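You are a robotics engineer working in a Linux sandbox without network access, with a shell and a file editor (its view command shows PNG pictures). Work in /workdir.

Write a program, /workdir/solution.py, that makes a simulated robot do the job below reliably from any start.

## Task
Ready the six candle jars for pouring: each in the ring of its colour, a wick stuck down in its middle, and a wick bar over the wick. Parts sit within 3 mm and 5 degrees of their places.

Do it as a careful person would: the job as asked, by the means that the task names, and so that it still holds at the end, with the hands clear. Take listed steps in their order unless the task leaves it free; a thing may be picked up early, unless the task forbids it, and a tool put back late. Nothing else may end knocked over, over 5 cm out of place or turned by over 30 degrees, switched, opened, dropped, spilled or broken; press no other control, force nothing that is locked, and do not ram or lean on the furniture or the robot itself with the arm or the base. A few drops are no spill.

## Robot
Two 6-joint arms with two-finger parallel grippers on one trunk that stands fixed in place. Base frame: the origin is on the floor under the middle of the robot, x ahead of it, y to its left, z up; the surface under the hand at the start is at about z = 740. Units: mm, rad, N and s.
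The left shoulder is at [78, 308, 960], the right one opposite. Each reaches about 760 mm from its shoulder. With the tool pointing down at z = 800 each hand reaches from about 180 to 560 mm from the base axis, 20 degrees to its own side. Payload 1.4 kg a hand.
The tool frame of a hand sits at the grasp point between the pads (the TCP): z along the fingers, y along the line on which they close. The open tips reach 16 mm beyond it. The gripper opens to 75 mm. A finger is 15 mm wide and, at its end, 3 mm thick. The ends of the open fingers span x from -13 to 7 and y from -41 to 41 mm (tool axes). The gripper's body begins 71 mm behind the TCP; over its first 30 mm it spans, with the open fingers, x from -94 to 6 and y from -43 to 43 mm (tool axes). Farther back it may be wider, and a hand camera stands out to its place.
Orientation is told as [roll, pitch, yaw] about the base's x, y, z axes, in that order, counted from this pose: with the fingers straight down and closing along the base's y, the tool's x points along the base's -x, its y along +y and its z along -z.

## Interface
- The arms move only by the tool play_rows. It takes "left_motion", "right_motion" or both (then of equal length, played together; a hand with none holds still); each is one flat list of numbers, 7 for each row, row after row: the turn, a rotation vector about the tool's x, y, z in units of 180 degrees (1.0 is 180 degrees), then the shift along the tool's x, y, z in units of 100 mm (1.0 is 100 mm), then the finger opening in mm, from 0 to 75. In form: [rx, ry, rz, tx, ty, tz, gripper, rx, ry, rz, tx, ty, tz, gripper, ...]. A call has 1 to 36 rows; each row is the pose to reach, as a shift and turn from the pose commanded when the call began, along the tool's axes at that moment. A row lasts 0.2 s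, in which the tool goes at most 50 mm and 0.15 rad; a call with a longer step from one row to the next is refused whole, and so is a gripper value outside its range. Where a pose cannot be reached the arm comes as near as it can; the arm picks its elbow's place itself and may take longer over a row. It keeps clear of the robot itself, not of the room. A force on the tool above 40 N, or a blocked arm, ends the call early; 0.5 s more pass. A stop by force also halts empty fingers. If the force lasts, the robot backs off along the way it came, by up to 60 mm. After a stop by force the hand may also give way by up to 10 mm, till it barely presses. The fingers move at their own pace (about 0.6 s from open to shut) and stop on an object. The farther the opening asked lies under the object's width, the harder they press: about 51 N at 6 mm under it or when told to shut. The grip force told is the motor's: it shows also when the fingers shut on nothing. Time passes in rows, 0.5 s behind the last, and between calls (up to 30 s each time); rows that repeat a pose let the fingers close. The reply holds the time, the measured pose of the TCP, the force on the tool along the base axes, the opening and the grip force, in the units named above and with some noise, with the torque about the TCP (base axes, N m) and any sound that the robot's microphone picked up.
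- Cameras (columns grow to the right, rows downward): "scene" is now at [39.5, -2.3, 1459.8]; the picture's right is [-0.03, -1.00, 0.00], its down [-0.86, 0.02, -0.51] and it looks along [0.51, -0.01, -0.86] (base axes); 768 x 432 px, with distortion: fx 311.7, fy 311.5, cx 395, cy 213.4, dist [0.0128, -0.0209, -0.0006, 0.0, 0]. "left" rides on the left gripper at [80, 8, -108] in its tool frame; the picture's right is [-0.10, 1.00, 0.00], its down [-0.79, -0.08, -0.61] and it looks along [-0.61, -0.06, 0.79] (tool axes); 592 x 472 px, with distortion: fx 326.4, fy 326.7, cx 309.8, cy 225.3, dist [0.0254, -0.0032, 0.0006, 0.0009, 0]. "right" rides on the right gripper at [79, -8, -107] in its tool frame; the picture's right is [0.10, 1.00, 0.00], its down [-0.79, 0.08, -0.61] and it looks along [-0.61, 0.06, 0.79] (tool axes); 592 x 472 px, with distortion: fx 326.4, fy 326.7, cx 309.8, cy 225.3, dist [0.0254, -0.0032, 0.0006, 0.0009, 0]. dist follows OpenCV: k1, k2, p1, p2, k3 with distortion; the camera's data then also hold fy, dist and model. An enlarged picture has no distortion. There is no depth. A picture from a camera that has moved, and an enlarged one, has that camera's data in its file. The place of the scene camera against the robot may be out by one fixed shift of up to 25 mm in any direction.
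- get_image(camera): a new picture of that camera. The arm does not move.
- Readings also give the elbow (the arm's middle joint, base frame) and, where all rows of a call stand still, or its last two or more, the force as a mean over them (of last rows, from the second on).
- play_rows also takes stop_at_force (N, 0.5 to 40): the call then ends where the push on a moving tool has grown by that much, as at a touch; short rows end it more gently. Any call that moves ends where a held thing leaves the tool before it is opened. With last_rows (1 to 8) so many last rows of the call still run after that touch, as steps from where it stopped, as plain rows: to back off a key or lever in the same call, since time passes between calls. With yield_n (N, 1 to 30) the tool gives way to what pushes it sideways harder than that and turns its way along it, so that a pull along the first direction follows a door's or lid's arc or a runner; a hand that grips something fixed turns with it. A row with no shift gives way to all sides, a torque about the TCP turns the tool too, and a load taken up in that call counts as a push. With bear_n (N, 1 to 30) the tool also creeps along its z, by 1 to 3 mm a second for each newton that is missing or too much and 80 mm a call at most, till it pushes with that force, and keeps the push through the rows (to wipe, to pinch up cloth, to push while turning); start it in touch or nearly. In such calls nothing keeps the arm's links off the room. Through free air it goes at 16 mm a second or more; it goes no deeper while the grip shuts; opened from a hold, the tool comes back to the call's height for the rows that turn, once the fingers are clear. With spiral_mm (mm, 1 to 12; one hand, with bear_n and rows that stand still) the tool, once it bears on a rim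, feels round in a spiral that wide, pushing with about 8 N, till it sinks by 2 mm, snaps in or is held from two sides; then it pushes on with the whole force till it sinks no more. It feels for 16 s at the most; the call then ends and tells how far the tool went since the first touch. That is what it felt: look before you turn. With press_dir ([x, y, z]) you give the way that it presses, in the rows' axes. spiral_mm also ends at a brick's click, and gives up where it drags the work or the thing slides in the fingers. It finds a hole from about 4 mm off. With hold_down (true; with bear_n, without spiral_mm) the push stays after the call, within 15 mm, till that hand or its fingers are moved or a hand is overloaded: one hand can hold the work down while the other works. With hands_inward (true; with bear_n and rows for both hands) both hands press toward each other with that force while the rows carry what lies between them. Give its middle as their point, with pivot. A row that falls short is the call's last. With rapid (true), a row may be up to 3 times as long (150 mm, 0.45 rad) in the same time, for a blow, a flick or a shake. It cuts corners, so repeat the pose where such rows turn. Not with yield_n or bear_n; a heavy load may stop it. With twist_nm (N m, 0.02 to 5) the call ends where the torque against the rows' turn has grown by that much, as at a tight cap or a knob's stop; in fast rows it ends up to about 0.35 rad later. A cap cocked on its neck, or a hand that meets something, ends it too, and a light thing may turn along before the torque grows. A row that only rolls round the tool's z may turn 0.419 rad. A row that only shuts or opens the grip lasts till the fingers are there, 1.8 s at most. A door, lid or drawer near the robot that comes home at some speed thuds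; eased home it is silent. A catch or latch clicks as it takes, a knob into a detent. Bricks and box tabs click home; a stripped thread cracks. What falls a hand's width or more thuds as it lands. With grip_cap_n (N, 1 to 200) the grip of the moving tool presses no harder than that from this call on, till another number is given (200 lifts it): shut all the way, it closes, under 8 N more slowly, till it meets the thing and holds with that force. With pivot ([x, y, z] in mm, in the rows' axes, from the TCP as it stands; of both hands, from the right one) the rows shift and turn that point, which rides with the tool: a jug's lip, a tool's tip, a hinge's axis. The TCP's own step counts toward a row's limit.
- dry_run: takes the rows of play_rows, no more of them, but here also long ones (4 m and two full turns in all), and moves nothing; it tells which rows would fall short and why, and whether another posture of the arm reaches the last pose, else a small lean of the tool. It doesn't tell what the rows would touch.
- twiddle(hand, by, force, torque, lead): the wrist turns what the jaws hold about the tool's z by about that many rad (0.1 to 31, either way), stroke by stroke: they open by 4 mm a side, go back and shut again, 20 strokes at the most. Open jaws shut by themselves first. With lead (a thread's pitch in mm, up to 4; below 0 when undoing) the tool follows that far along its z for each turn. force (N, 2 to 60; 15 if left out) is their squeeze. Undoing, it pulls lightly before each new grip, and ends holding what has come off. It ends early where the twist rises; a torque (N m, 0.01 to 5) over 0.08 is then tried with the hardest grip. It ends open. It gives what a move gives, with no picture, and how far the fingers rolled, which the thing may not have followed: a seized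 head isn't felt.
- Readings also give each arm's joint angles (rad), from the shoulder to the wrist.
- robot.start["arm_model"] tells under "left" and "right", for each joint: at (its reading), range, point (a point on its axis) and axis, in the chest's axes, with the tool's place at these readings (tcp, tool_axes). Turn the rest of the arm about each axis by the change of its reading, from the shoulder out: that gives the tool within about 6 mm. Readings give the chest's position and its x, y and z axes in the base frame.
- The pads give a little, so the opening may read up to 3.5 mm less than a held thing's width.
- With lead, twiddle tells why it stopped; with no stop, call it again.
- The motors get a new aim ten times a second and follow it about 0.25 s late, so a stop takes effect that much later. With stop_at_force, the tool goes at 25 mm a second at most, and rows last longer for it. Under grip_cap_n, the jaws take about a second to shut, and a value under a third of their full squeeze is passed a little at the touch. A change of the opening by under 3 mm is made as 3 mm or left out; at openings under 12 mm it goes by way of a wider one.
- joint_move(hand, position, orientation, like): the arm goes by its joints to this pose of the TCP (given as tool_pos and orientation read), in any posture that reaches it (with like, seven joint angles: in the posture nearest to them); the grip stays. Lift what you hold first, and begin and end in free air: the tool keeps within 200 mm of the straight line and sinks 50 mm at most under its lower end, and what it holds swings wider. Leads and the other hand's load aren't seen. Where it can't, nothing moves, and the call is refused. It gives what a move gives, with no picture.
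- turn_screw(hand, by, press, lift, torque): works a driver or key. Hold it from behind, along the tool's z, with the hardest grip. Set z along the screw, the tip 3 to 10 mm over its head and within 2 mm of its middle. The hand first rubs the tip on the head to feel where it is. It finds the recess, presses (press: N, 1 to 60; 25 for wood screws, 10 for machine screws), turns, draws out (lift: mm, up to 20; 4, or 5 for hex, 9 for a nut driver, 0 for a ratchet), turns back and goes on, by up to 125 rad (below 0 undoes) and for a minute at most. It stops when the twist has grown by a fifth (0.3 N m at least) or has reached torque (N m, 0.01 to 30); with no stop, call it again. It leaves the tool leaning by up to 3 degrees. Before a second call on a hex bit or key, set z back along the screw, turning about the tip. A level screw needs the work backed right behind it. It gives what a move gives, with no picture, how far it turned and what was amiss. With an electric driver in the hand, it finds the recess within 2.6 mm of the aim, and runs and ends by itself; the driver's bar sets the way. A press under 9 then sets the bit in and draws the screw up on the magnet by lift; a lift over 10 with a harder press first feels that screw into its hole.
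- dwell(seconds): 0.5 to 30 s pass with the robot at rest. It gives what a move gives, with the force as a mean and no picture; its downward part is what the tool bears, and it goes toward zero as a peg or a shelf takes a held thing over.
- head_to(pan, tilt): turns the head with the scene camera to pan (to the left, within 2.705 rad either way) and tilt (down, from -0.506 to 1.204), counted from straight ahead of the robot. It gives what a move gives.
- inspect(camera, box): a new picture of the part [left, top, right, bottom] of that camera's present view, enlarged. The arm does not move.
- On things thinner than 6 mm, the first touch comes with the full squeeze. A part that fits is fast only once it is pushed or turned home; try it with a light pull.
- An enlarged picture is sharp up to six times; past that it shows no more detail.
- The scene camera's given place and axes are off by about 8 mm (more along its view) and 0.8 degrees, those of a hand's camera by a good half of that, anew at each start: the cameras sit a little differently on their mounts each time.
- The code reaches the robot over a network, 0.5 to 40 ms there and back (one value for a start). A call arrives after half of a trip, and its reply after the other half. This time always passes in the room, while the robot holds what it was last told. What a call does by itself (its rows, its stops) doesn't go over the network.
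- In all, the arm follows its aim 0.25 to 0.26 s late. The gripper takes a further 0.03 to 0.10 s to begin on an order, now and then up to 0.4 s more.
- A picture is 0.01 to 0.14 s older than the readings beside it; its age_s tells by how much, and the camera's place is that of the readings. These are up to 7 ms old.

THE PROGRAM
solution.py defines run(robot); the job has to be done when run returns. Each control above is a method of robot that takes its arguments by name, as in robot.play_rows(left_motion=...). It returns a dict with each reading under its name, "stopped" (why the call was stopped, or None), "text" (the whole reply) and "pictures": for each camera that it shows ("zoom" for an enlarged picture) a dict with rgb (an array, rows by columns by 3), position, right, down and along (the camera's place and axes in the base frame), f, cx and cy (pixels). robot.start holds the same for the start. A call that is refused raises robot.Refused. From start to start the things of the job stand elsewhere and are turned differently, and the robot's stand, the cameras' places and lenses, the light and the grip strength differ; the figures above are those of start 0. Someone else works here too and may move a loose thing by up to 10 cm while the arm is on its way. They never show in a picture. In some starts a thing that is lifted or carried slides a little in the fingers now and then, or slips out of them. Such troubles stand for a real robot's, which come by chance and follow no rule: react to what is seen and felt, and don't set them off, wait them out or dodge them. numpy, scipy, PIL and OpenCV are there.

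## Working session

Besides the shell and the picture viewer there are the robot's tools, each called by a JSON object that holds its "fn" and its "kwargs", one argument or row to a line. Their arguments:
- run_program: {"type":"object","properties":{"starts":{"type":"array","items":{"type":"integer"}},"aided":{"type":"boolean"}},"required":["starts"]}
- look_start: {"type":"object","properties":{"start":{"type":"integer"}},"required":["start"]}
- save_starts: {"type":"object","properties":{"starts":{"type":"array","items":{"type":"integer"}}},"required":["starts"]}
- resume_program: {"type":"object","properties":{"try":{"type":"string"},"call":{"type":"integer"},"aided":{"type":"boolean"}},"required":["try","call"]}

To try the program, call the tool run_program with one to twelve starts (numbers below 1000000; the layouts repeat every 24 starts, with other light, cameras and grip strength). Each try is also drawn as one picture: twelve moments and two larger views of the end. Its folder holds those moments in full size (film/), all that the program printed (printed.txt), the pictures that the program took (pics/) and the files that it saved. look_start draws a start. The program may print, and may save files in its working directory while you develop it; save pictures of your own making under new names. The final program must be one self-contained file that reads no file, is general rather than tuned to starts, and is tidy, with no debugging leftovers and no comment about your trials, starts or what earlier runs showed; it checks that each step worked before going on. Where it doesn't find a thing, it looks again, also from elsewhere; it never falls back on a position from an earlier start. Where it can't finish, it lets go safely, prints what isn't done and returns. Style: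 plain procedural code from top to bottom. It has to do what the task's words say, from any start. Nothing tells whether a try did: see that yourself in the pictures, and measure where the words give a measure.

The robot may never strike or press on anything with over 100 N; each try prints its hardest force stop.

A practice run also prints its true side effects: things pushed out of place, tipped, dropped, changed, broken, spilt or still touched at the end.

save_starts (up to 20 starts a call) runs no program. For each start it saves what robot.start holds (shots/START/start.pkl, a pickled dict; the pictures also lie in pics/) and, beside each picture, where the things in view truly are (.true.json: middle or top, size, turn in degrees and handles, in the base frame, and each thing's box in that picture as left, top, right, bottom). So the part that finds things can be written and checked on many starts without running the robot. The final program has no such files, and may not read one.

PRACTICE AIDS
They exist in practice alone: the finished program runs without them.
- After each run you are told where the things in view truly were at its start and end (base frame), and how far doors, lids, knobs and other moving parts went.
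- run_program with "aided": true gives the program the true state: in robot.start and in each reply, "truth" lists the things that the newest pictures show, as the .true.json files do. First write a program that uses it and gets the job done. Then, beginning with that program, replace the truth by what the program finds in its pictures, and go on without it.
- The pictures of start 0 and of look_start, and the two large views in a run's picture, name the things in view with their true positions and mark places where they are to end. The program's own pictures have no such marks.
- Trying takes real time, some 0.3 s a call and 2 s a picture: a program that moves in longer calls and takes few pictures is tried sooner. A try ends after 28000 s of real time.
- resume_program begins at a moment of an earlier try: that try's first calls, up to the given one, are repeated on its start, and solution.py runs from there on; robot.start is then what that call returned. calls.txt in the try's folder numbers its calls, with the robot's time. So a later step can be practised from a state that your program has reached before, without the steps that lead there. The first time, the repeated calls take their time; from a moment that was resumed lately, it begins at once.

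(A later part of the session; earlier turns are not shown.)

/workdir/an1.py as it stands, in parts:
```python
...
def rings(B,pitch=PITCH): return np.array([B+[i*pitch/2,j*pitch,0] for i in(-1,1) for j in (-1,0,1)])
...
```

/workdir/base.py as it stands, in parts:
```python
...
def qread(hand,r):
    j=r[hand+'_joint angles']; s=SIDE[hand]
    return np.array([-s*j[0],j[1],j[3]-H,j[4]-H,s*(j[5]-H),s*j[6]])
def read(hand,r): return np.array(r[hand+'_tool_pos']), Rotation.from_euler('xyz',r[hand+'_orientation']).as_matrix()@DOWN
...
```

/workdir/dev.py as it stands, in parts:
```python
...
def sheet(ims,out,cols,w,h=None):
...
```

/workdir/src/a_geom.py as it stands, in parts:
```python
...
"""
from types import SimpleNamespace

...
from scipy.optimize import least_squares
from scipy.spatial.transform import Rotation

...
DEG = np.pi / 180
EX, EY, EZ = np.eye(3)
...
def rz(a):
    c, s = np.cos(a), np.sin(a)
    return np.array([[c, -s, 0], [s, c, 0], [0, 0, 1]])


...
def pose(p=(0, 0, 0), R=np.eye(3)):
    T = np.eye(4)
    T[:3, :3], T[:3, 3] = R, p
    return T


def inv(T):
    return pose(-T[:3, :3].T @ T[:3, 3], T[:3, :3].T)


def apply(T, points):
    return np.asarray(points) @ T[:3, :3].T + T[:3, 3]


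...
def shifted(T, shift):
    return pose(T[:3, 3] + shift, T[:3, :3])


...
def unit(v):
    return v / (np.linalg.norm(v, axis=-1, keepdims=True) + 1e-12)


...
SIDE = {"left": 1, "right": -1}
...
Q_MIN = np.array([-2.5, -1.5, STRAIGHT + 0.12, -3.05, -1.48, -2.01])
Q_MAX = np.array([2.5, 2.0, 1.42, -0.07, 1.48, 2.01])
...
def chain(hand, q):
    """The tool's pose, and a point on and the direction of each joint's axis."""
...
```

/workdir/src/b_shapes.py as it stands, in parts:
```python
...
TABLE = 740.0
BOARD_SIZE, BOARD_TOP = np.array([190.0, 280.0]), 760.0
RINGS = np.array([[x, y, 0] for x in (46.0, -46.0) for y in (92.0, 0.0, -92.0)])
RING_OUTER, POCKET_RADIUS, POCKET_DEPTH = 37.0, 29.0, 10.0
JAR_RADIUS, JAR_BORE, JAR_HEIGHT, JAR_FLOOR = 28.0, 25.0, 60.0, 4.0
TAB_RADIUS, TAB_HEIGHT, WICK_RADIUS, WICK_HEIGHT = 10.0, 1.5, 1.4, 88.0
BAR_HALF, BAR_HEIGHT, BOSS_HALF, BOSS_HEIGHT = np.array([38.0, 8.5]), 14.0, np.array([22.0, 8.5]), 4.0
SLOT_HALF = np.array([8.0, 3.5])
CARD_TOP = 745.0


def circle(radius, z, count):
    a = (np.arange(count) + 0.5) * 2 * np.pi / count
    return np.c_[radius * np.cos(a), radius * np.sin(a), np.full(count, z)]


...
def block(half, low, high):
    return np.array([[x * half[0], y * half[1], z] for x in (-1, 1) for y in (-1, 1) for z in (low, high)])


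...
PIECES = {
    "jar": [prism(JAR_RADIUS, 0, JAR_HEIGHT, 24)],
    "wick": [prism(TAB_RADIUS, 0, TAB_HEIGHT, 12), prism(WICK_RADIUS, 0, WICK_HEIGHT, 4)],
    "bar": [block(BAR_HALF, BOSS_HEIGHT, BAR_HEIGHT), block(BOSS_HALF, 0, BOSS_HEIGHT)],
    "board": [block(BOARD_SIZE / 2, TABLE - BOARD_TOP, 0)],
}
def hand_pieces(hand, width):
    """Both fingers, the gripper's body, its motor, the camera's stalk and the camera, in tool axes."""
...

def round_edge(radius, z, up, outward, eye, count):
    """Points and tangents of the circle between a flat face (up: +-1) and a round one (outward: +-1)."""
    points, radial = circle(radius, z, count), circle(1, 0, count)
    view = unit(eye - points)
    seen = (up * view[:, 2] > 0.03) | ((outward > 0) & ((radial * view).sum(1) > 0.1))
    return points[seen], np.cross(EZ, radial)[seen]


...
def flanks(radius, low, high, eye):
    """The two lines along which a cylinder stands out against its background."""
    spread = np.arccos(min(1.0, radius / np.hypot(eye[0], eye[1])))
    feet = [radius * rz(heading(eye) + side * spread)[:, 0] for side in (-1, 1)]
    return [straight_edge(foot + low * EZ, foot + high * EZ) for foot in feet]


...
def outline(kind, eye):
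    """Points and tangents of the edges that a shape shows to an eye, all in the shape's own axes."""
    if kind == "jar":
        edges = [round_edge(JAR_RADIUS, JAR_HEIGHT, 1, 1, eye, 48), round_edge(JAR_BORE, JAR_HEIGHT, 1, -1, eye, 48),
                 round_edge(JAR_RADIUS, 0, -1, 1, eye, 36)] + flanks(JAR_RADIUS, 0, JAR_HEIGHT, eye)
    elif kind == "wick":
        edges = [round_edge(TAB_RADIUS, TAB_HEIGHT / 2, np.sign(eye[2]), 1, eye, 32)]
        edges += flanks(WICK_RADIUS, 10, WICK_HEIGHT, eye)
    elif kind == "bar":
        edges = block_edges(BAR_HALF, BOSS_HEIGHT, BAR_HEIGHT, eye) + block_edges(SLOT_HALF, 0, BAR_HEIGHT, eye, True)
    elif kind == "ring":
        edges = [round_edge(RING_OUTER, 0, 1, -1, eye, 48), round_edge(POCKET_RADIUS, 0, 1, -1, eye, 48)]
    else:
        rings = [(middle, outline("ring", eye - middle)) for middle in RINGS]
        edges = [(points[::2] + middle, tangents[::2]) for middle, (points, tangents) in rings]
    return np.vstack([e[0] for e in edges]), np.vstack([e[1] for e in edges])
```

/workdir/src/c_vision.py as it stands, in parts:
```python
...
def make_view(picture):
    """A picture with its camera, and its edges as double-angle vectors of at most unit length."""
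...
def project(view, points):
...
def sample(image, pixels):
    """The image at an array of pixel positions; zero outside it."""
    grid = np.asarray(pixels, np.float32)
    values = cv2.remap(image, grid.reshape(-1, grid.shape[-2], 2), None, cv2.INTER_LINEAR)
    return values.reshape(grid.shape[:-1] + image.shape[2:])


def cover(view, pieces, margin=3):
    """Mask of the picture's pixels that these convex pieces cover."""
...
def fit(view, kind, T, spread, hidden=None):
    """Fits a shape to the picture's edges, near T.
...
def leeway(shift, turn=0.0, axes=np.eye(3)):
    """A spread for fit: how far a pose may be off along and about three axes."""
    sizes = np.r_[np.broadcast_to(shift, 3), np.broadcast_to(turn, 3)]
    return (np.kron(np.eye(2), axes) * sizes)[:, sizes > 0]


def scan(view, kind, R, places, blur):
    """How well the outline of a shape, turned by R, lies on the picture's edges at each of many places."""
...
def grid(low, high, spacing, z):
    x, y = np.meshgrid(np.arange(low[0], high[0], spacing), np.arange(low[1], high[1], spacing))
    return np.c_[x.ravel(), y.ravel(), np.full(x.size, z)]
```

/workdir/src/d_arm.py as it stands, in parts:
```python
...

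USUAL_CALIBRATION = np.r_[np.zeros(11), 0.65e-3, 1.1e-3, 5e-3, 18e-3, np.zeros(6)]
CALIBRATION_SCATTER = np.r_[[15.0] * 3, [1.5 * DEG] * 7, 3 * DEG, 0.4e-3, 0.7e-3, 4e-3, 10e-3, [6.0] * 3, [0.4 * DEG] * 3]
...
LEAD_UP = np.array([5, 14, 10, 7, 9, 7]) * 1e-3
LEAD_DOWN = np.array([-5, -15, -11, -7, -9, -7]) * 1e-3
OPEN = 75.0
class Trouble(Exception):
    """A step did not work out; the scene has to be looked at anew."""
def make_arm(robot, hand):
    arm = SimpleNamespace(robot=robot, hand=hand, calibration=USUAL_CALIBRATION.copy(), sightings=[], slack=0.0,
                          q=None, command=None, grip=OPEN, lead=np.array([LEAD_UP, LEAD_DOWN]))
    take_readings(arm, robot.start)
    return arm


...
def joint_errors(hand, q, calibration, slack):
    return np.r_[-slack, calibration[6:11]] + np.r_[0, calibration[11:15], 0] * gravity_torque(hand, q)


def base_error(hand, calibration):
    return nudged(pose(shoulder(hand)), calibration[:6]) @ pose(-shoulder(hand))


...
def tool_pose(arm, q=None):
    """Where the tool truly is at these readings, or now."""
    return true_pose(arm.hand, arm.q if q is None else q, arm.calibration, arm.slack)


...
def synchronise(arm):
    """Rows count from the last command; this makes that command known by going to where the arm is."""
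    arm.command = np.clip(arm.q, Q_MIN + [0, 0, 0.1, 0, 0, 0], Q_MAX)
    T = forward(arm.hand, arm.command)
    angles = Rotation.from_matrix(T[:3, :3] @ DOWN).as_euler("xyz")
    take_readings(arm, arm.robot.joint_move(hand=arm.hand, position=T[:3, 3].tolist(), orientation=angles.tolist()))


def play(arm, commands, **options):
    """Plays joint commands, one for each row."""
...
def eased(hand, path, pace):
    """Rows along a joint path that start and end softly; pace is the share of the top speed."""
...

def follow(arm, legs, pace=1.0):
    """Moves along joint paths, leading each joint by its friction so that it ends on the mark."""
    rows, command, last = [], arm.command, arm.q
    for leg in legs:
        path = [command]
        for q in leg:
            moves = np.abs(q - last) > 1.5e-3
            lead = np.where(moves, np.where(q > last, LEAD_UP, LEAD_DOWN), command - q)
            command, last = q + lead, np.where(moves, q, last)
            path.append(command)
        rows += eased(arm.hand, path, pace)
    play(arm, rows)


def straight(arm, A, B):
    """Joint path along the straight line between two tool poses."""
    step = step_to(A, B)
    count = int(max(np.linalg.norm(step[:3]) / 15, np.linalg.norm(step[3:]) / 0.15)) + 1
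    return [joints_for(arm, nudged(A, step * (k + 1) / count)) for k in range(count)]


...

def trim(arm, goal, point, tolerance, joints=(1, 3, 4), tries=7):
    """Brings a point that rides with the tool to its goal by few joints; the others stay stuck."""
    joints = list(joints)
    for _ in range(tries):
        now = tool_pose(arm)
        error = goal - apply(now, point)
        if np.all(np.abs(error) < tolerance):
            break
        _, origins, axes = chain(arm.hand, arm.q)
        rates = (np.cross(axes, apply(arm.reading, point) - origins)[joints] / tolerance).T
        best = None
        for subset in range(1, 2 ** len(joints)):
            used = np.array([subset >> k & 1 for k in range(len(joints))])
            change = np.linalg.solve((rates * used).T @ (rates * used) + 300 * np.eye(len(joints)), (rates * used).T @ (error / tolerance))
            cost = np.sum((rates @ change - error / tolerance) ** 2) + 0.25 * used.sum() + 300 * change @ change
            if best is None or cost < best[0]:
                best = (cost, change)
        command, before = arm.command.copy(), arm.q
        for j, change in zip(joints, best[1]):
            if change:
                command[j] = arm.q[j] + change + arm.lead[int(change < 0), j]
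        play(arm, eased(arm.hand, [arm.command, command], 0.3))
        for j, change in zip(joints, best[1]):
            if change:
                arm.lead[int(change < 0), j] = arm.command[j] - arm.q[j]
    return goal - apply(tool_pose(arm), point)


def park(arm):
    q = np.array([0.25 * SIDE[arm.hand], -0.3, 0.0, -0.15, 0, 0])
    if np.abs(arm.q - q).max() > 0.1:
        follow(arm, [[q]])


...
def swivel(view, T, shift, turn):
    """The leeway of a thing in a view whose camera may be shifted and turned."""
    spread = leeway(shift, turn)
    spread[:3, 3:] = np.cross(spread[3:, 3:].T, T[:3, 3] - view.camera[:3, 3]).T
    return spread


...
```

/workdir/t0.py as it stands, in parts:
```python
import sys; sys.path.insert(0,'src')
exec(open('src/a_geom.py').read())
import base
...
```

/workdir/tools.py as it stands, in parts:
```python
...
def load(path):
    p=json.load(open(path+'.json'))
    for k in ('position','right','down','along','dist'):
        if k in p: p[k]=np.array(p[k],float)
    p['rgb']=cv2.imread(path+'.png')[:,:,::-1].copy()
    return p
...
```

View /workdir/v/a.png

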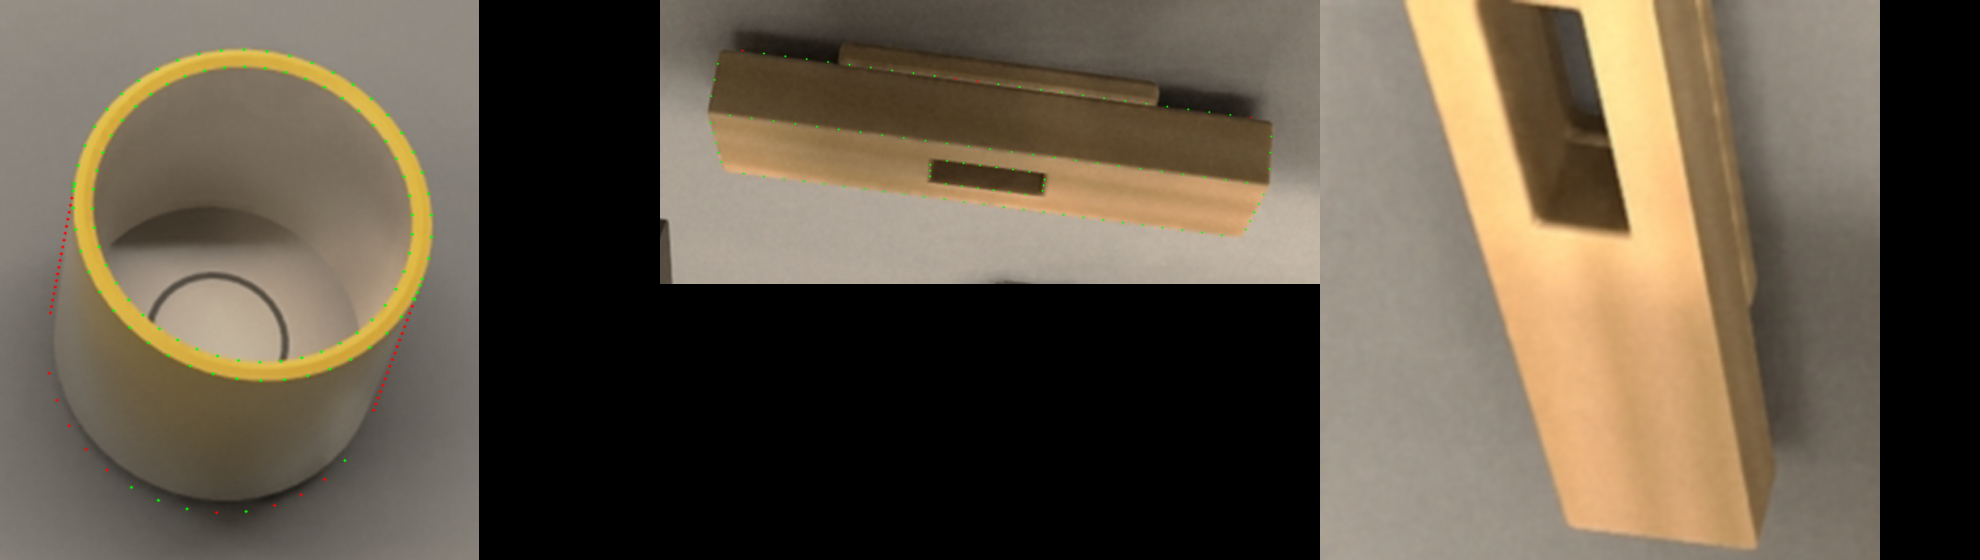

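```bash
cd /workdir && cat > t9.py <<'EOF'
from dev import *
import base
for run in ('012_start1','012_start2','012_start13'):
  L=pickle.load(open('runs/'+run+'/log.pkl','rb')); X=[];Y=[]
  for x in L:
    if x[0]!='play': continue
    h=x[1]; r=x[-1]; q=base.qread(h,r); T,o,a=chain(h,q)
    F=np.array(r[h+'_wrist_force']); M=np.array(r[h+'_wrist_torque'])
    Y.append(np.cross(a,(T[:3,3]-o)/1000)@F+a@M); X.append(x[3]-q)
  X,Y=np.array(X),np.array(Y)
  print(run,[(round(np.polyfit(X[:,j],Y[:,j],1)[0],1).item(),round(np.corrcoef(X[:,j],Y[:,j])[0,1],2).item(),round(Y[:,j].std(),2).item()) for j in range(6)])
EOF
python3 t9.py
```

```text
012_start1 [(-27.1, -0.22, 0.48), (-1.2, -0.02, 0.8), (-34.4, -0.25, 1.49), (21.1, 0.16, 1.2), (-0.2, -0.01, 0.15), (-11.9, -0.27, 0.17)]
012_start2 [(-62.7, -0.41, 0.59), (-7.6, -0.1, 0.88), (-81.1, -0.47, 1.47), (24.8, 0.17, 1.13), (-1.7, -0.08, 0.15), (-10.1, -0.31, 0.17)]
012_start13 [(-30.8, -0.19, 0.5), (-3.3, -0.05, 0.78), (-57.9, -0.35, 1.46), (12.6, 0.08, 1.13), (-2.7, -0.13, 0.13), (-13.5, -0.41, 0.17)]
```

```bash
cd /workdir && python3 - <<'EOF'
s=open('src/a_geom.py').read()
s=s.replace("from types import SimpleNamespace","from functools import lru_cache\nfrom types import SimpleNamespace").replace("from scipy.spatial.transform","from scipy.spatial import ConvexHull\nfrom scipy.spatial.transform")
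open('src/a_geom.py','w').write(s)

s=open('src/b_shapes.py').read()
s=s.replace("CARD_TOP = 745.0\n","CARD_TOP = 745.0\nJAR_WAIST, JAR_FOOT = 27.2, 26.0\n")
s=s.replace("round_edge(JAR_RADIUS, 0, -1, 1, eye, 36)] + flanks(JAR_RADIUS, 0, JAR_HEIGHT, eye)","round_edge(JAR_FOOT, 0, -1, 1, eye, 36)] + flanks(JAR_WAIST, 0, JAR_HEIGHT, eye)")
s=s.replace('''def round_edge(''','''def skin(pieces, spacing):
    """Points all over the faces of convex pieces."""
    points = []
    for corners in pieces:
        for a, b, c in corners[ConvexHull(corners).simplices]:
            count = int(max(np.linalg.norm([b - a, c - a, c - b], axis=1)) / spacing) + 1
            i, j = np.triu_indices(count + 1)
            points.append(a + np.outer(count - j, b - a) / count + np.outer(i, c - a) / count)
    points = np.vstack(list(pieces) + points)
    return points[np.unique(np.round(points / spacing), axis=0, return_index=True)[1]]


@lru_cache(None)
def part_skin(kind, spacing):
    points = skin(PIECES[kind], spacing)
    opening = (np.hypot(points[:, 0], points[:, 1]) < JAR_BORE) & (points[:, 2] > JAR_FLOOR)
    return points[~opening] if kind == "jar" else points


@lru_cache(None)
def hand_skin(hand, width):
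    """Points on the fingers, and on the rest of the hand."""
    pieces = hand_pieces(hand, width)
    return skin(pieces[:2], 4.0), skin(pieces[2:], 6.0)


def round_edge(''',1)
open('src/b_shapes.py','w').write(s)

s=open('src/d_arm.py').read()
i=s.index('USUAL_CALIBRATION ='); j=s.index('OPEN = ')
s=s[:i]+'''USUAL_CALIBRATION = np.r_[np.zeros(4), -0.8 * DEG, np.zeros(6), 0.4e-3, 1.0e-3, 6e-3, 23e-3, np.zeros(6)]
CALIBRATION_SCATTER = np.r_[25, 25, 8, 0.5 * DEG, 0.7 * DEG, [1.2 * DEG] * 3, [3 * DEG] * 3,
                            0.4e-3, 0.7e-3, 4e-3, 10e-3, 4, 4, 8, [0.35 * DEG] * 3]
YAW_PLAY = 0.15 * DEG
FRICTION = np.array([4, 14, 9, 6, 7, 6]) * 1e-3  # how far a sliding joint trails its command
JITTER = np.array([3, 4, 5, 3.5, 2.3, 2.5]) * 1e-3  # how far from its mark a joint comes to rest
USUAL_BIAS = np.array([0, 1, -4, 1, 0, 0]) * 1e-3  # command less reading at which a joint bears no friction
STIFFNESS = np.array([80, 80, 80, 10, 10, 10.0])  # N m / rad
'''+s[j:]
s=s.replace("grip=OPEN, lead=np.array([LEAD_UP, LEAD_DOWN]))","grip=OPEN, bias=None, hold=None)")
s=s.replace('''    arm.command = np.clip(arm.q, Q_MIN + [0, 0, 0.1, 0, 0, 0], Q_MAX)
''','''    arm.command, arm.bias = np.clip(arm.q, Q_MIN + [0, 0, 0.1, 0, 0, 0], Q_MAX), USUAL_BIAS.copy()
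''')
i=s.index('def follow('); j=s.index('def straight(')
s=s[:i]+'''def follow(arm, legs, pace=1.0, free=True):
    """Moves along joint paths. Moving joints are led by their friction, the others are left at ease."""
    rows, command, last, way = [], arm.command, arm.q, np.zeros(6)
    for leg in legs:
        path = [command]
        for q in leg:
            moves = np.abs(q - last) > 1.5e-3
            way, last = np.where(moves, np.sign(q - last), way), np.where(moves, q, last)
            command = q + arm.bias + way * FRICTION
            path.append(command)
        rows += eased(arm.hand, path, pace)
    play(arm, rows)
    if free:
        arm.bias += np.abs(way) * np.clip(0.35 * (last - arm.q), -4e-3, 4e-3)


'''+s[j:]
i=s.index('def trim('); j=s.index('def park(')
s=s[:i]+'''def point_rates(arm, point):
    """How a point that rides with the tool moves for each joint's turn, one column a joint."""
    T, origins, axes = chain(arm.hand, arm.q + joint_errors(arm.hand, arm.q, arm.calibration, arm.slack))
    return base_error(arm.hand, arm.calibration)[:3, :3] @ np.cross(axes, apply(T, point) - origins).T


def trim(arm, point, goal, gauge, joints=(1, 3, 4), tries=8, free=True):
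    """Moves as few joints as need be till each entry of gauge @ (goal - point) is within 1.

    The joints stick and slip, so each try ends a little off by chance; the first good one is kept.
    """
    for attempt in range(tries + 1):
        error = gauge @ (goal - apply(tool_pose(arm), point))
        if np.abs(error).max() < 1 + 0.06 * attempt or attempt == tries:
            return np.abs(error).max()
        options = []
        for subset in range(1, 2 ** len(joints)):
            used = [j for k, j in enumerate(joints) if subset >> k & 1]
            rates = gauge @ point_rates(arm, point)[:, used]
            change = np.linalg.solve(rates.T @ rates + 200 * np.eye(len(used)), rates.T @ error)
            miss = np.sum((rates @ change - error) ** 2) + np.sum((rates * JITTER[used]) ** 2) / 2
            options.append((miss + 200 * change @ change, used, change))
        _, used, change = min(options, key=lambda option: option[0])
        q = arm.q.copy()
        q[used] += np.sign(change) * np.clip(np.abs(change), 3e-3, 0.08)
        follow(arm, [[q]], 0.4, free)


def aim(arm, point, goal, tolerance, free=True):
    """Sets the wrist so that the point will meet its goal when the arm sinks by its shoulder alone."""
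    arc = point_rates(arm, point)[:, 1]
    return trim(arm, point, goal, np.c_[np.eye(2), -arc[:2] / arc[2]] / tolerance, (3, 4), free=free)


def sink(arm, point, z, free=False):
    """Lowers a point to a height by the shoulder alone, the steadiest way that the arm can move."""
    q = arm.q.copy()
    q[1] += (z - apply(tool_pose(arm), point)[2]) / point_rates(arm, point)[2, 1]
    if q[1] > arm.q[1] + 2e-3:
        follow(arm, [[q]], 0.2, free)


def glide(arm, point, goal, free=False):
    """A short straight move of a point, by shoulder and wrist."""
    q, joints = arm.q.copy(), [1, 3, 4]
    q[joints] += np.linalg.solve(point_rates(arm, point)[:, joints], goal - apply(tool_pose(arm), point))
    follow(arm, [[q]], 0.2, free)


'''+s[j:]
s=s.replace("[0.25 * SIDE[arm.hand], -0.3, 0.0, -0.15, 0, 0]","[0.25 * SIDE[arm.hand], -0.38, 0.0, -0.15, 0, 0]")
open('src/d_arm.py','w').write(s)
EOF
cat > src/e_scene.py <<'EOF'
# ---------------------------------------------------------------- finding things on the table
# Maps of the table have cells of CELL mm; rows run along x, columns along y.

CELL, MAP_CORNER, MAP_SHAPE = 2.0, np.array([0.0, -900.0]), (500, 900)
TALL = 1000.0
KINDS = ("jar", "wick", "bar")
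SEAT_HEIGHT = {"jar": -POCKET_DEPTH, "wick": JAR_FLOOR - POCKET_DEPTH, "bar": JAR_HEIGHT - POCKET_DEPTH - BOSS_HEIGHT}
LEAST_SUPPORT = {"jar": 0.5, "wick": 0.6, "bar": 0.6}


def cells(points):
    index = np.clip(np.round((points[..., :2] - MAP_CORNER) / CELL).astype(int), 0, np.array(MAP_SHAPE) - 1)
    return index[..., 0], index[..., 1]


def disc(radius):
    x = np.arange(-int(radius / CELL), int(radius / CELL) + 1) * CELL
    return (np.hypot(x, x[:, None]) <= radius).astype(np.uint8)


def seat(scene, kind, ring):
    """The pose in which a part is to end; a bar lies along the board's long side."""
    return scene.board @ pose(RINGS[ring] + SEAT_HEIGHT[kind] * EZ, rz(np.pi / 2))


def scene_view(scene, picture):
    view = make_view(picture)
    view.camera = view.given @ scene.camera_error
    LOG.append(("scene", picture, view.camera))  # DEV
    return view


def zoom_on(scene, points):
    """An enlarged view from the scene camera that takes in these points."""
    full = np.array(scene.overview.masked.shape[::-1])
    pixels = project(scene.overview, points)
    size = full * np.clip(np.max(np.ptp(pixels, axis=0) / full), 1 / 6, 0.9)
    low = np.clip((pixels.min(0) + pixels.max(0) - size) / 2, 0, full - size - 1)
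    box = [int(v) for v in (*low, *(low + size))]
    return scene_view(scene, scene.robot.inspect(camera="scene", box=box)["pictures"]["zoom"])


def zoom_on_board(scene):
    return zoom_on(scene, apply(scene.board, block(BOARD_SIZE / 2, 0, 70)))


def tint(scene, colours):
    """Colours without their brightness and the camera's cast: red against green, and yellow against blue."""
    r, g, b = np.moveaxis(np.log(colours + 4) - np.log(scene.grey), -1, 0)
    return np.stack([(r - g) / 1.4, (r + g - 2 * b) / 2.4], -1)


def tint_at(scene, view, points):
    return np.median(tint(scene, sample(view.rgb, project(view, points))), axis=0)


def plan_view(view):
    """A picture laid onto the table's map."""
    places = np.dstack([*(np.indices(MAP_SHAPE) * CELL + MAP_CORNER[:, None, None]), np.full(MAP_SHAPE, TABLE)])
    return sample(view.rgb, project(view, places)), apply(inv(pose()), places)


def largest_patch(mask):
    """The convex hull of a map's largest broad patch."""
    mask = cv2.morphologyEx(mask.astype(np.uint8), cv2.MORPH_CLOSE, disc(3))
    contours = cv2.findContours(mask, cv2.RETR_EXTERNAL, cv2.CHAIN_APPROX_SIMPLE)[0]
    mask = cv2.morphologyEx(cv2.drawContours(mask, contours, -1, 1, -1), cv2.MORPH_OPEN, disc(16))
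    contours = cv2.findContours(mask, cv2.RETR_EXTERNAL, cv2.CHAIN_APPROX_SIMPLE)[0]
    patch = np.zeros(MAP_SHAPE, np.uint8)
    if contours:
        cv2.fillConvexPoly(patch, cv2.convexHull(max(contours, key=cv2.contourArea)), 1)
    return patch > 0


def map_ground(scene):
    """The heights of what parts can rest on: table, board and the wicks' card; the poster counts as tall."""
    colours, places = plan_view(scene.overview)
    x, y = np.moveaxis(np.abs(apply(inv(scene.board), places)[..., :2]), -1, 0)
    board = (x < BOARD_SIZE[0] / 2) & (y < BOARD_SIZE[1] / 2)
    behind = (places[..., 0] > scene.board[0, 3]) & (x > BOARD_SIZE[0] / 2 + 20) & (x < 400) & (y < 450)
    shade, light = tint(scene, colours), colours.min(2)
    near_board = cv2.dilate(board.astype(np.uint8), disc(20)) > 0
    yellow = (shade[..., 1] > 0.16) & (np.abs(shade[..., 0]) < 0.45 * shade[..., 1]) & (y < 600) & ~behind & ~near_board
    scene.ground = np.full(MAP_SHAPE, TABLE, np.float32)
    scene.ground[largest_patch(yellow)] = CARD_TOP
    scene.ground[board] = BOARD_TOP
    scene.ground[largest_patch(behind & (light > np.percentile(light[behind], [25, 95]).mean()))] = TALL


def find_board(scene):
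    """Finds the board, which fixes the world, and the scene camera's true place against it."""
    for pan in (0.0, 0.25, -0.25):
        scene.robot.head_to(pan=pan, tilt=0.98)
        scene.camera_error = pose()
        view = scene.overview = scene_view(scene, scene.robot.get_image(camera="scene")["pictures"]["scene"])
        places = grid((350, -400), (700, 400), 4.0, BOARD_TOP)
        found = max((scan(view, "board", rz(yaw), places, 1.0) for yaw in (-6 * DEG, 0, 6 * DEG)), key=np.max)
        rough = fit(view, "board", pose(places[found.argmax()]), leeway((4, 4, 10), (0, 0, 4 * DEG))).pose
        scene.board = shifted(rough, (BOARD_TOP - rough[2, 3]) * EZ)
        close = zoom_on(scene, apply(rough, block(BOARD_SIZE / 2 + 10, 0, 0)))
        seen = fit(close, "board", rough, swivel(close, rough, 5.0, 0.7 * DEG))
        if seen.support > 0.7:
            scene.camera_error = inv(close.given) @ scene.board @ inv(seen.pose) @ close.given
            view.camera, close.camera = view.given @ scene.camera_error, close.given @ scene.camera_error
            table = apply(scene.board, grid((-280, -400), (200, 400), 10.0, TABLE - BOARD_TOP))
            scene.grey = np.median(sample(view.rgb, project(view, table)), axis=0)
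            band = circle((RING_OUTER + POCKET_RADIUS) / 2, 0, 24)
            scene.ring_tints = np.array([tint_at(scene, close, apply(scene.board, band + ring)) for ring in RINGS])
            return
    raise Trouble("the board was not found")


def covering(view, things):
    return cover(view, [apply(thing.pose, piece) for thing in things for piece in PIECES[thing.kind]], 2)


def recognise(scene, view, kind, T, spread, hidden=None):
    """The thing of this kind that the view shows near T, or None."""
    seen = fit(view, kind, T, spread, hidden)
    thing = SimpleNamespace(kind=kind, pose=seen.pose, ring=None, merit=seen.support * np.sqrt(seen.count), support=seen.support)
    if seen.count < 25 or seen.support < LEAST_SUPPORT[kind]:
        return None
    if kind == "jar":
        shade = tint_at(scene, view, apply(seen.pose, circle((JAR_RADIUS + JAR_BORE) / 2, JAR_HEIGHT, 32)))
        likeness = unit(scene.ring_tints) @ unit(shade)
        thing.rings = np.flatnonzero(unit(scene.ring_tints) @ unit(scene.ring_tints[likeness.argmax()]) > 0.9)
        return thing if np.linalg.norm(shade) > 0.06 else None
    if kind == "bar":
        shade = tint_at(scene, view, apply(seen.pose, [[x, 0, BAR_HEIGHT] for x in (-30, -20, 20, 30)]))
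        return thing if shade[1] > 0.08 and shade[0] > -0.05 else None
    return thing


def candidates(scene, view, kind, count):
    """The poses at which a view looks most like an upright thing of this kind."""
    places = grid((150, -760), (820, 760), 3.0, 0.0)
    places[:, 2] = scene.ground[cells(places)]
    places = places[places[:, 2] < TALL]
    mark = {"jar": [JAR_BORE, 0, JAR_HEIGHT], "wick": [0, 0, 10], "bar": [0, 0, BAR_HEIGHT]}[kind]
    busy = cv2.GaussianBlur(np.hypot(view.edges[..., 0], view.edges[..., 1]), (0, 0), 3)
    places = places[sample(busy, project(view, places + mark).reshape(-1, 1, 2)[:32000 * 8].reshape(-1, 1, 2))[:, 0] > 0.2] if False else places[
        np.concatenate([sample(busy, project(view, part + mark)) for part in np.array_split(places, 8)]) > 0.22]
    if len(places) == 0:
        return []
    turns = [rz(yaw) for yaw in (np.arange(0, 180, 10) * DEG if kind == "bar" else [0])]
    scores = np.array([scan(view, kind, R, places, 1.3) for R in turns])
    best, found = scores.max(0), []
    while len(found) < count and best.max() > 0.2:
        k = best.argmax()
        found.append(pose(places[k], turns[scores[:, k].argmax()]))
        best[np.linalg.norm(places - places[k], axis=1) < 20] = 0
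    return found


def on_seats(scene, view):
    """The parts that are at, or close to, their places on the board."""
    things = []
    for ring in range(len(RINGS)):
        bar = recognise(scene, view, "bar", seat(scene, "bar", ring), leeway((2, 2, 1), np.array([2, 2, 8]) * DEG))
        jar = recognise(scene, view, "jar", seat(scene, "jar", ring), leeway((2, 2, 3), np.array([2, 2, 0]) * DEG),
                        covering(view, [bar] if bar else []))
        if jar:
            axis = seat(scene, "wick", ring)
            wall = cover(view, [apply(jar.pose, PIECES["jar"][0])], 0)
            mouth = cover(view, [apply(jar.pose, circle(JAR_BORE - 2, JAR_HEIGHT, 24))], 0)
            hidden = (wall & (1 - mouth)) | covering(view, [bar] if bar else [])
            wick = recognise(scene, view, "wick", axis, leeway((2, 2, 0), np.array([1, 1, 0]) * DEG), hidden)
            for thing in (jar, wick, bar):
                if thing:
                    thing.ring = ring
                    things.append(thing)
    return things


def middle(thing):
    return apply(thing.pose, [0, 0, {"jar": JAR_HEIGHT, "wick": WICK_HEIGHT, "bar": BAR_HEIGHT}[thing.kind] / 2])


def add_loose(scene, views, earlier):
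    """Adds the upright things that these views show, up to six of a kind."""
    for kind in KINDS:
        found = []
        spread = leeway((2.5, 2.5, 0), (0, 0, 4 * DEG * (kind == "bar")))
        for guesses in (lambda view: [thing.pose for thing in earlier if thing.kind == kind and thing.ring is None],
                        lambda view: candidates(scene, view, kind, 10)):
            for view in views:
                if sum(thing.kind == kind for thing in scene.things) < len(RINGS):
                    found = [recognise(scene, view, kind, T, spread) for T in guesses(view) if in_view(view, kind, T)]
                    for thing in sorted(filter(None, found), key=lambda thing: -thing.merit):
                        same = [other for other in scene.things if other.kind == kind]
                        apart = all(np.linalg.norm(middle(thing) - middle(other)) > APART[kind] for other in same)
                        if apart and len(same) < len(RINGS):
                            scene.things.append(thing)


APART = {"jar": 50.0, "wick": 15.0, "bar": 15.0}


def in_view(view, kind, T):
    pixels = project(view, apply(T, np.vstack(PIECES[kind])))
    return bool(np.all(pixels > 3) and np.all(pixels < np.array(view.masked.shape[::-1]) - 3))


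def survey(scene):
    """Looks the whole table over with the arms out of the way."""
    for arm in scene.arms:
        park(arm)
    earlier, scene.things = scene.things, on_seats(scene, zoom_on_board(scene))
    halves = [block((275, 290), TABLE, TABLE + 50) + [500, scene.board[1, 3] + y, 0] for y in (250, -230)]
    add_loose(scene, [zoom_on(scene, half) for half in halves], earlier)


EOF
python3 - <<'EOF'
s=open('/workdir/src/e_scene.py').read()
i=s.index("    places = places[sample(busy"); j=s.index("    if len(places) == 0")
s=s[:i]+"    places = places[np.concatenate([sample(busy, project(view, part + mark)) for part in np.array_split(places, 8)]) > 0.22]\n"+s[j:]
s=s.replace("apply(inv(pose()), places)","places")
open('/workdir/src/e_scene.py','w').write(s)
EOF
cat >> dev.py <<'EOF'
LOG=[]
def truth(start):
    T={}
    for k in (start%24,start%24+24):
        for f in glob.glob(f'/workdir/shots/{k}/pics/*.true.json'):
            for t in json.load(open(f))['things']: T[(t['name'],tuple(t['centre']))]=t
    return list(T.values())
EOF
cat > t10.py <<'EOF'
from dev import *
ims=[]
for run in ('011_start0','012_start1','012_start2','012_start13'):
    L=pickle.load(open(f'runs/{run}/log.pkl','rb')); full=[x[1] for x in L if x[0]=='scene'][0]; Z=[x[1] for x in L if x[0]=='zoom']
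    robot=SimpleNamespace(head_to=lambda **k:0,get_image=lambda **k:{'pictures':{'scene':full}},inspect=lambda **k:{'pictures':{'zoom':Z[0]}})
    sc=SimpleNamespace(robot=robot,things=[]); t=time.time(); find_board(sc); map_ground(sc); print(run,sc.board[:3,3],sc.ring_tints.T,time.time()-t)
    views=[scene_view(sc,z) for z in Z[1:]]; t=time.time()
    sc.things=on_seats(sc,scene_view(sc,Z[0])); print(len(sc.things),time.time()-t); add_loose(sc,views,[]); print(time.time()-t)
    tr=truth(int(run.split('start')[1])); C=np.array([x['centre'] for x in tr])
    for k in KINDS: print(k,[(np.round(middle(th)-C[np.linalg.norm(C-middle(th),axis=1).argmin()]).astype(int)[:2].tolist(),round(float(th.support),2),*([th.rings.tolist()] if k=='jar' else [])) for th in sc.things if th.kind==k])
    im=plan_view(sc.overview)[0][:,:,::-1].astype(np.uint8).copy()
    for z,c in ((745,(255,0,0)),(760,(0,255,0)),(1000,(0,0,255))): cv2.drawContours(im,cv2.findContours((sc.ground==z).astype(np.uint8),0,2)[0],-1,c,1)
    ims.append(im[::-1,::-1][:430,80:-80])
sheet(ims,'v/a.png',2,740,430)
EOF
python3 t10.py
```

```text
011_start0 [ 525.64 -114.4   760.  ] [[-0.27  0.21  0.03  0.19  0.03 -0.27]
 [ 0.07 -0.    0.55 -0.    0.51  0.07]] 1.8723139762878418
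0 1.6580228805541992
15.33087682723999
jar [([1, -2], 0.87, [0, 5]), ([-2, -4], 0.86, [0, 5]), ([0, -5], 0.85, [1, 3]), ([2, -6], 0.91, [2, 4]), ([-3, -8], 0.87, [1, 3]), ([5, -7], 0.89, [2, 4])]
wick [([55, -197], 0.67), ([12, -9], 0.96), ([13, -9], 0.93), ([11, -8], 0.93), ([13, -10], 0.92), ([12, -10], 0.88)]
bar [([10, -4], 0.91), ([11, -4], 0.89), ([9, -2], 0.87), ([54, 49], 0.85), ([13, -2], 0.83), ([9, -4], 0.8)]
012_start1 [513.98 -10.92 760.  ] [[-0.26  0.09 -0.06  0.08 -0.06 -0.25]
 [ 0.09 -0.06  0.52 -0.06  0.47  0.08]] 2.0297911167144775
0 1.201977252960205
12.344343900680542
jar [([-2, -2], 0.88, [1, 3]), ([-4, -2], 0.86, [0, 5]), ([-3, -1], 0.85, [2, 4]), ([-5, -1], 0.88, [2, 4]), ([-1, -1], 0.83, [0, 5]), ([-2, 1], 0.82, [1, 3])]
wick [([31, 123], 0.73), ([-6, -2], 0.95), ([-7, -2], 0.93), ([-5, -2], 0.89), ([-5, -3], 0.85), ([-6, -2], 0.85)]
bar [([5, 254], 0.63), ([-6, -3], 0.92), ([-10, -1], 0.9), ([-9, -3], 0.98), ([17, -115], 0.84), ([-9, -1], 0.8)]
012_start2 [513.84  98.84 760.  ] [[-0.27  0.23  0.05  0.22  0.05 -0.26]
 [ 0.09  0.03  0.61  0.03  0.58  0.09]] 1.342120885848999
0 1.4283778667449951
10.962644338607788
jar [([-8, 10], 0.91, [1, 3]), ([-8, 10], 0.83, [0, 5]), ([-7, 9], 0.81, [1, 3]), ([-7, 8], 0.81, [2, 4]), ([-7, 8], 0.79, [0, 5])]
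wick [([-4, 7], 0.95), ([-4, 7], 0.94), ([20, -47], 0.92), ([-4, 7], 0.92), ([-4, 7], 0.9), ([-4, 8], 0.79)]
bar [([-5, 9], 0.94), ([89, -30], 0.91), ([-4, 9], 0.9), ([-4, 9], 0.85), ([-5, 9], 0.85), ([-4, 9], 0.88)]
012_start13 [530.15 119.85 760.  ] [[-0.27  0.21  0.03  0.2   0.03 -0.27]
 [ 0.08  0.01  0.57  0.01  0.54  0.07]] 1.5754146575927734
0 1.4866423606872559
14.751607418060303
jar [([12, 30], 0.88, [2, 4]), ([13, 31], 0.84, [0, 5]), ([11, 31], 0.87, [1, 3]), ([11, 31], 0.82, [2, 4]), ([10, 30], 0.83, [1, 3])]
wick [([68, 113], 0.71), ([12, 29], 0.95), ([12, 28], 0.89), ([11, 29], 0.88), ([13, 29], 0.88), ([12, 28], 0.86)]
bar [([9, 30], 0.9), ([8, 29], 0.89), ([9, 30], 0.87), ([-13, -125], 0.86), ([8, 30], 0.82), ([-2, -26], 0.82)]
```

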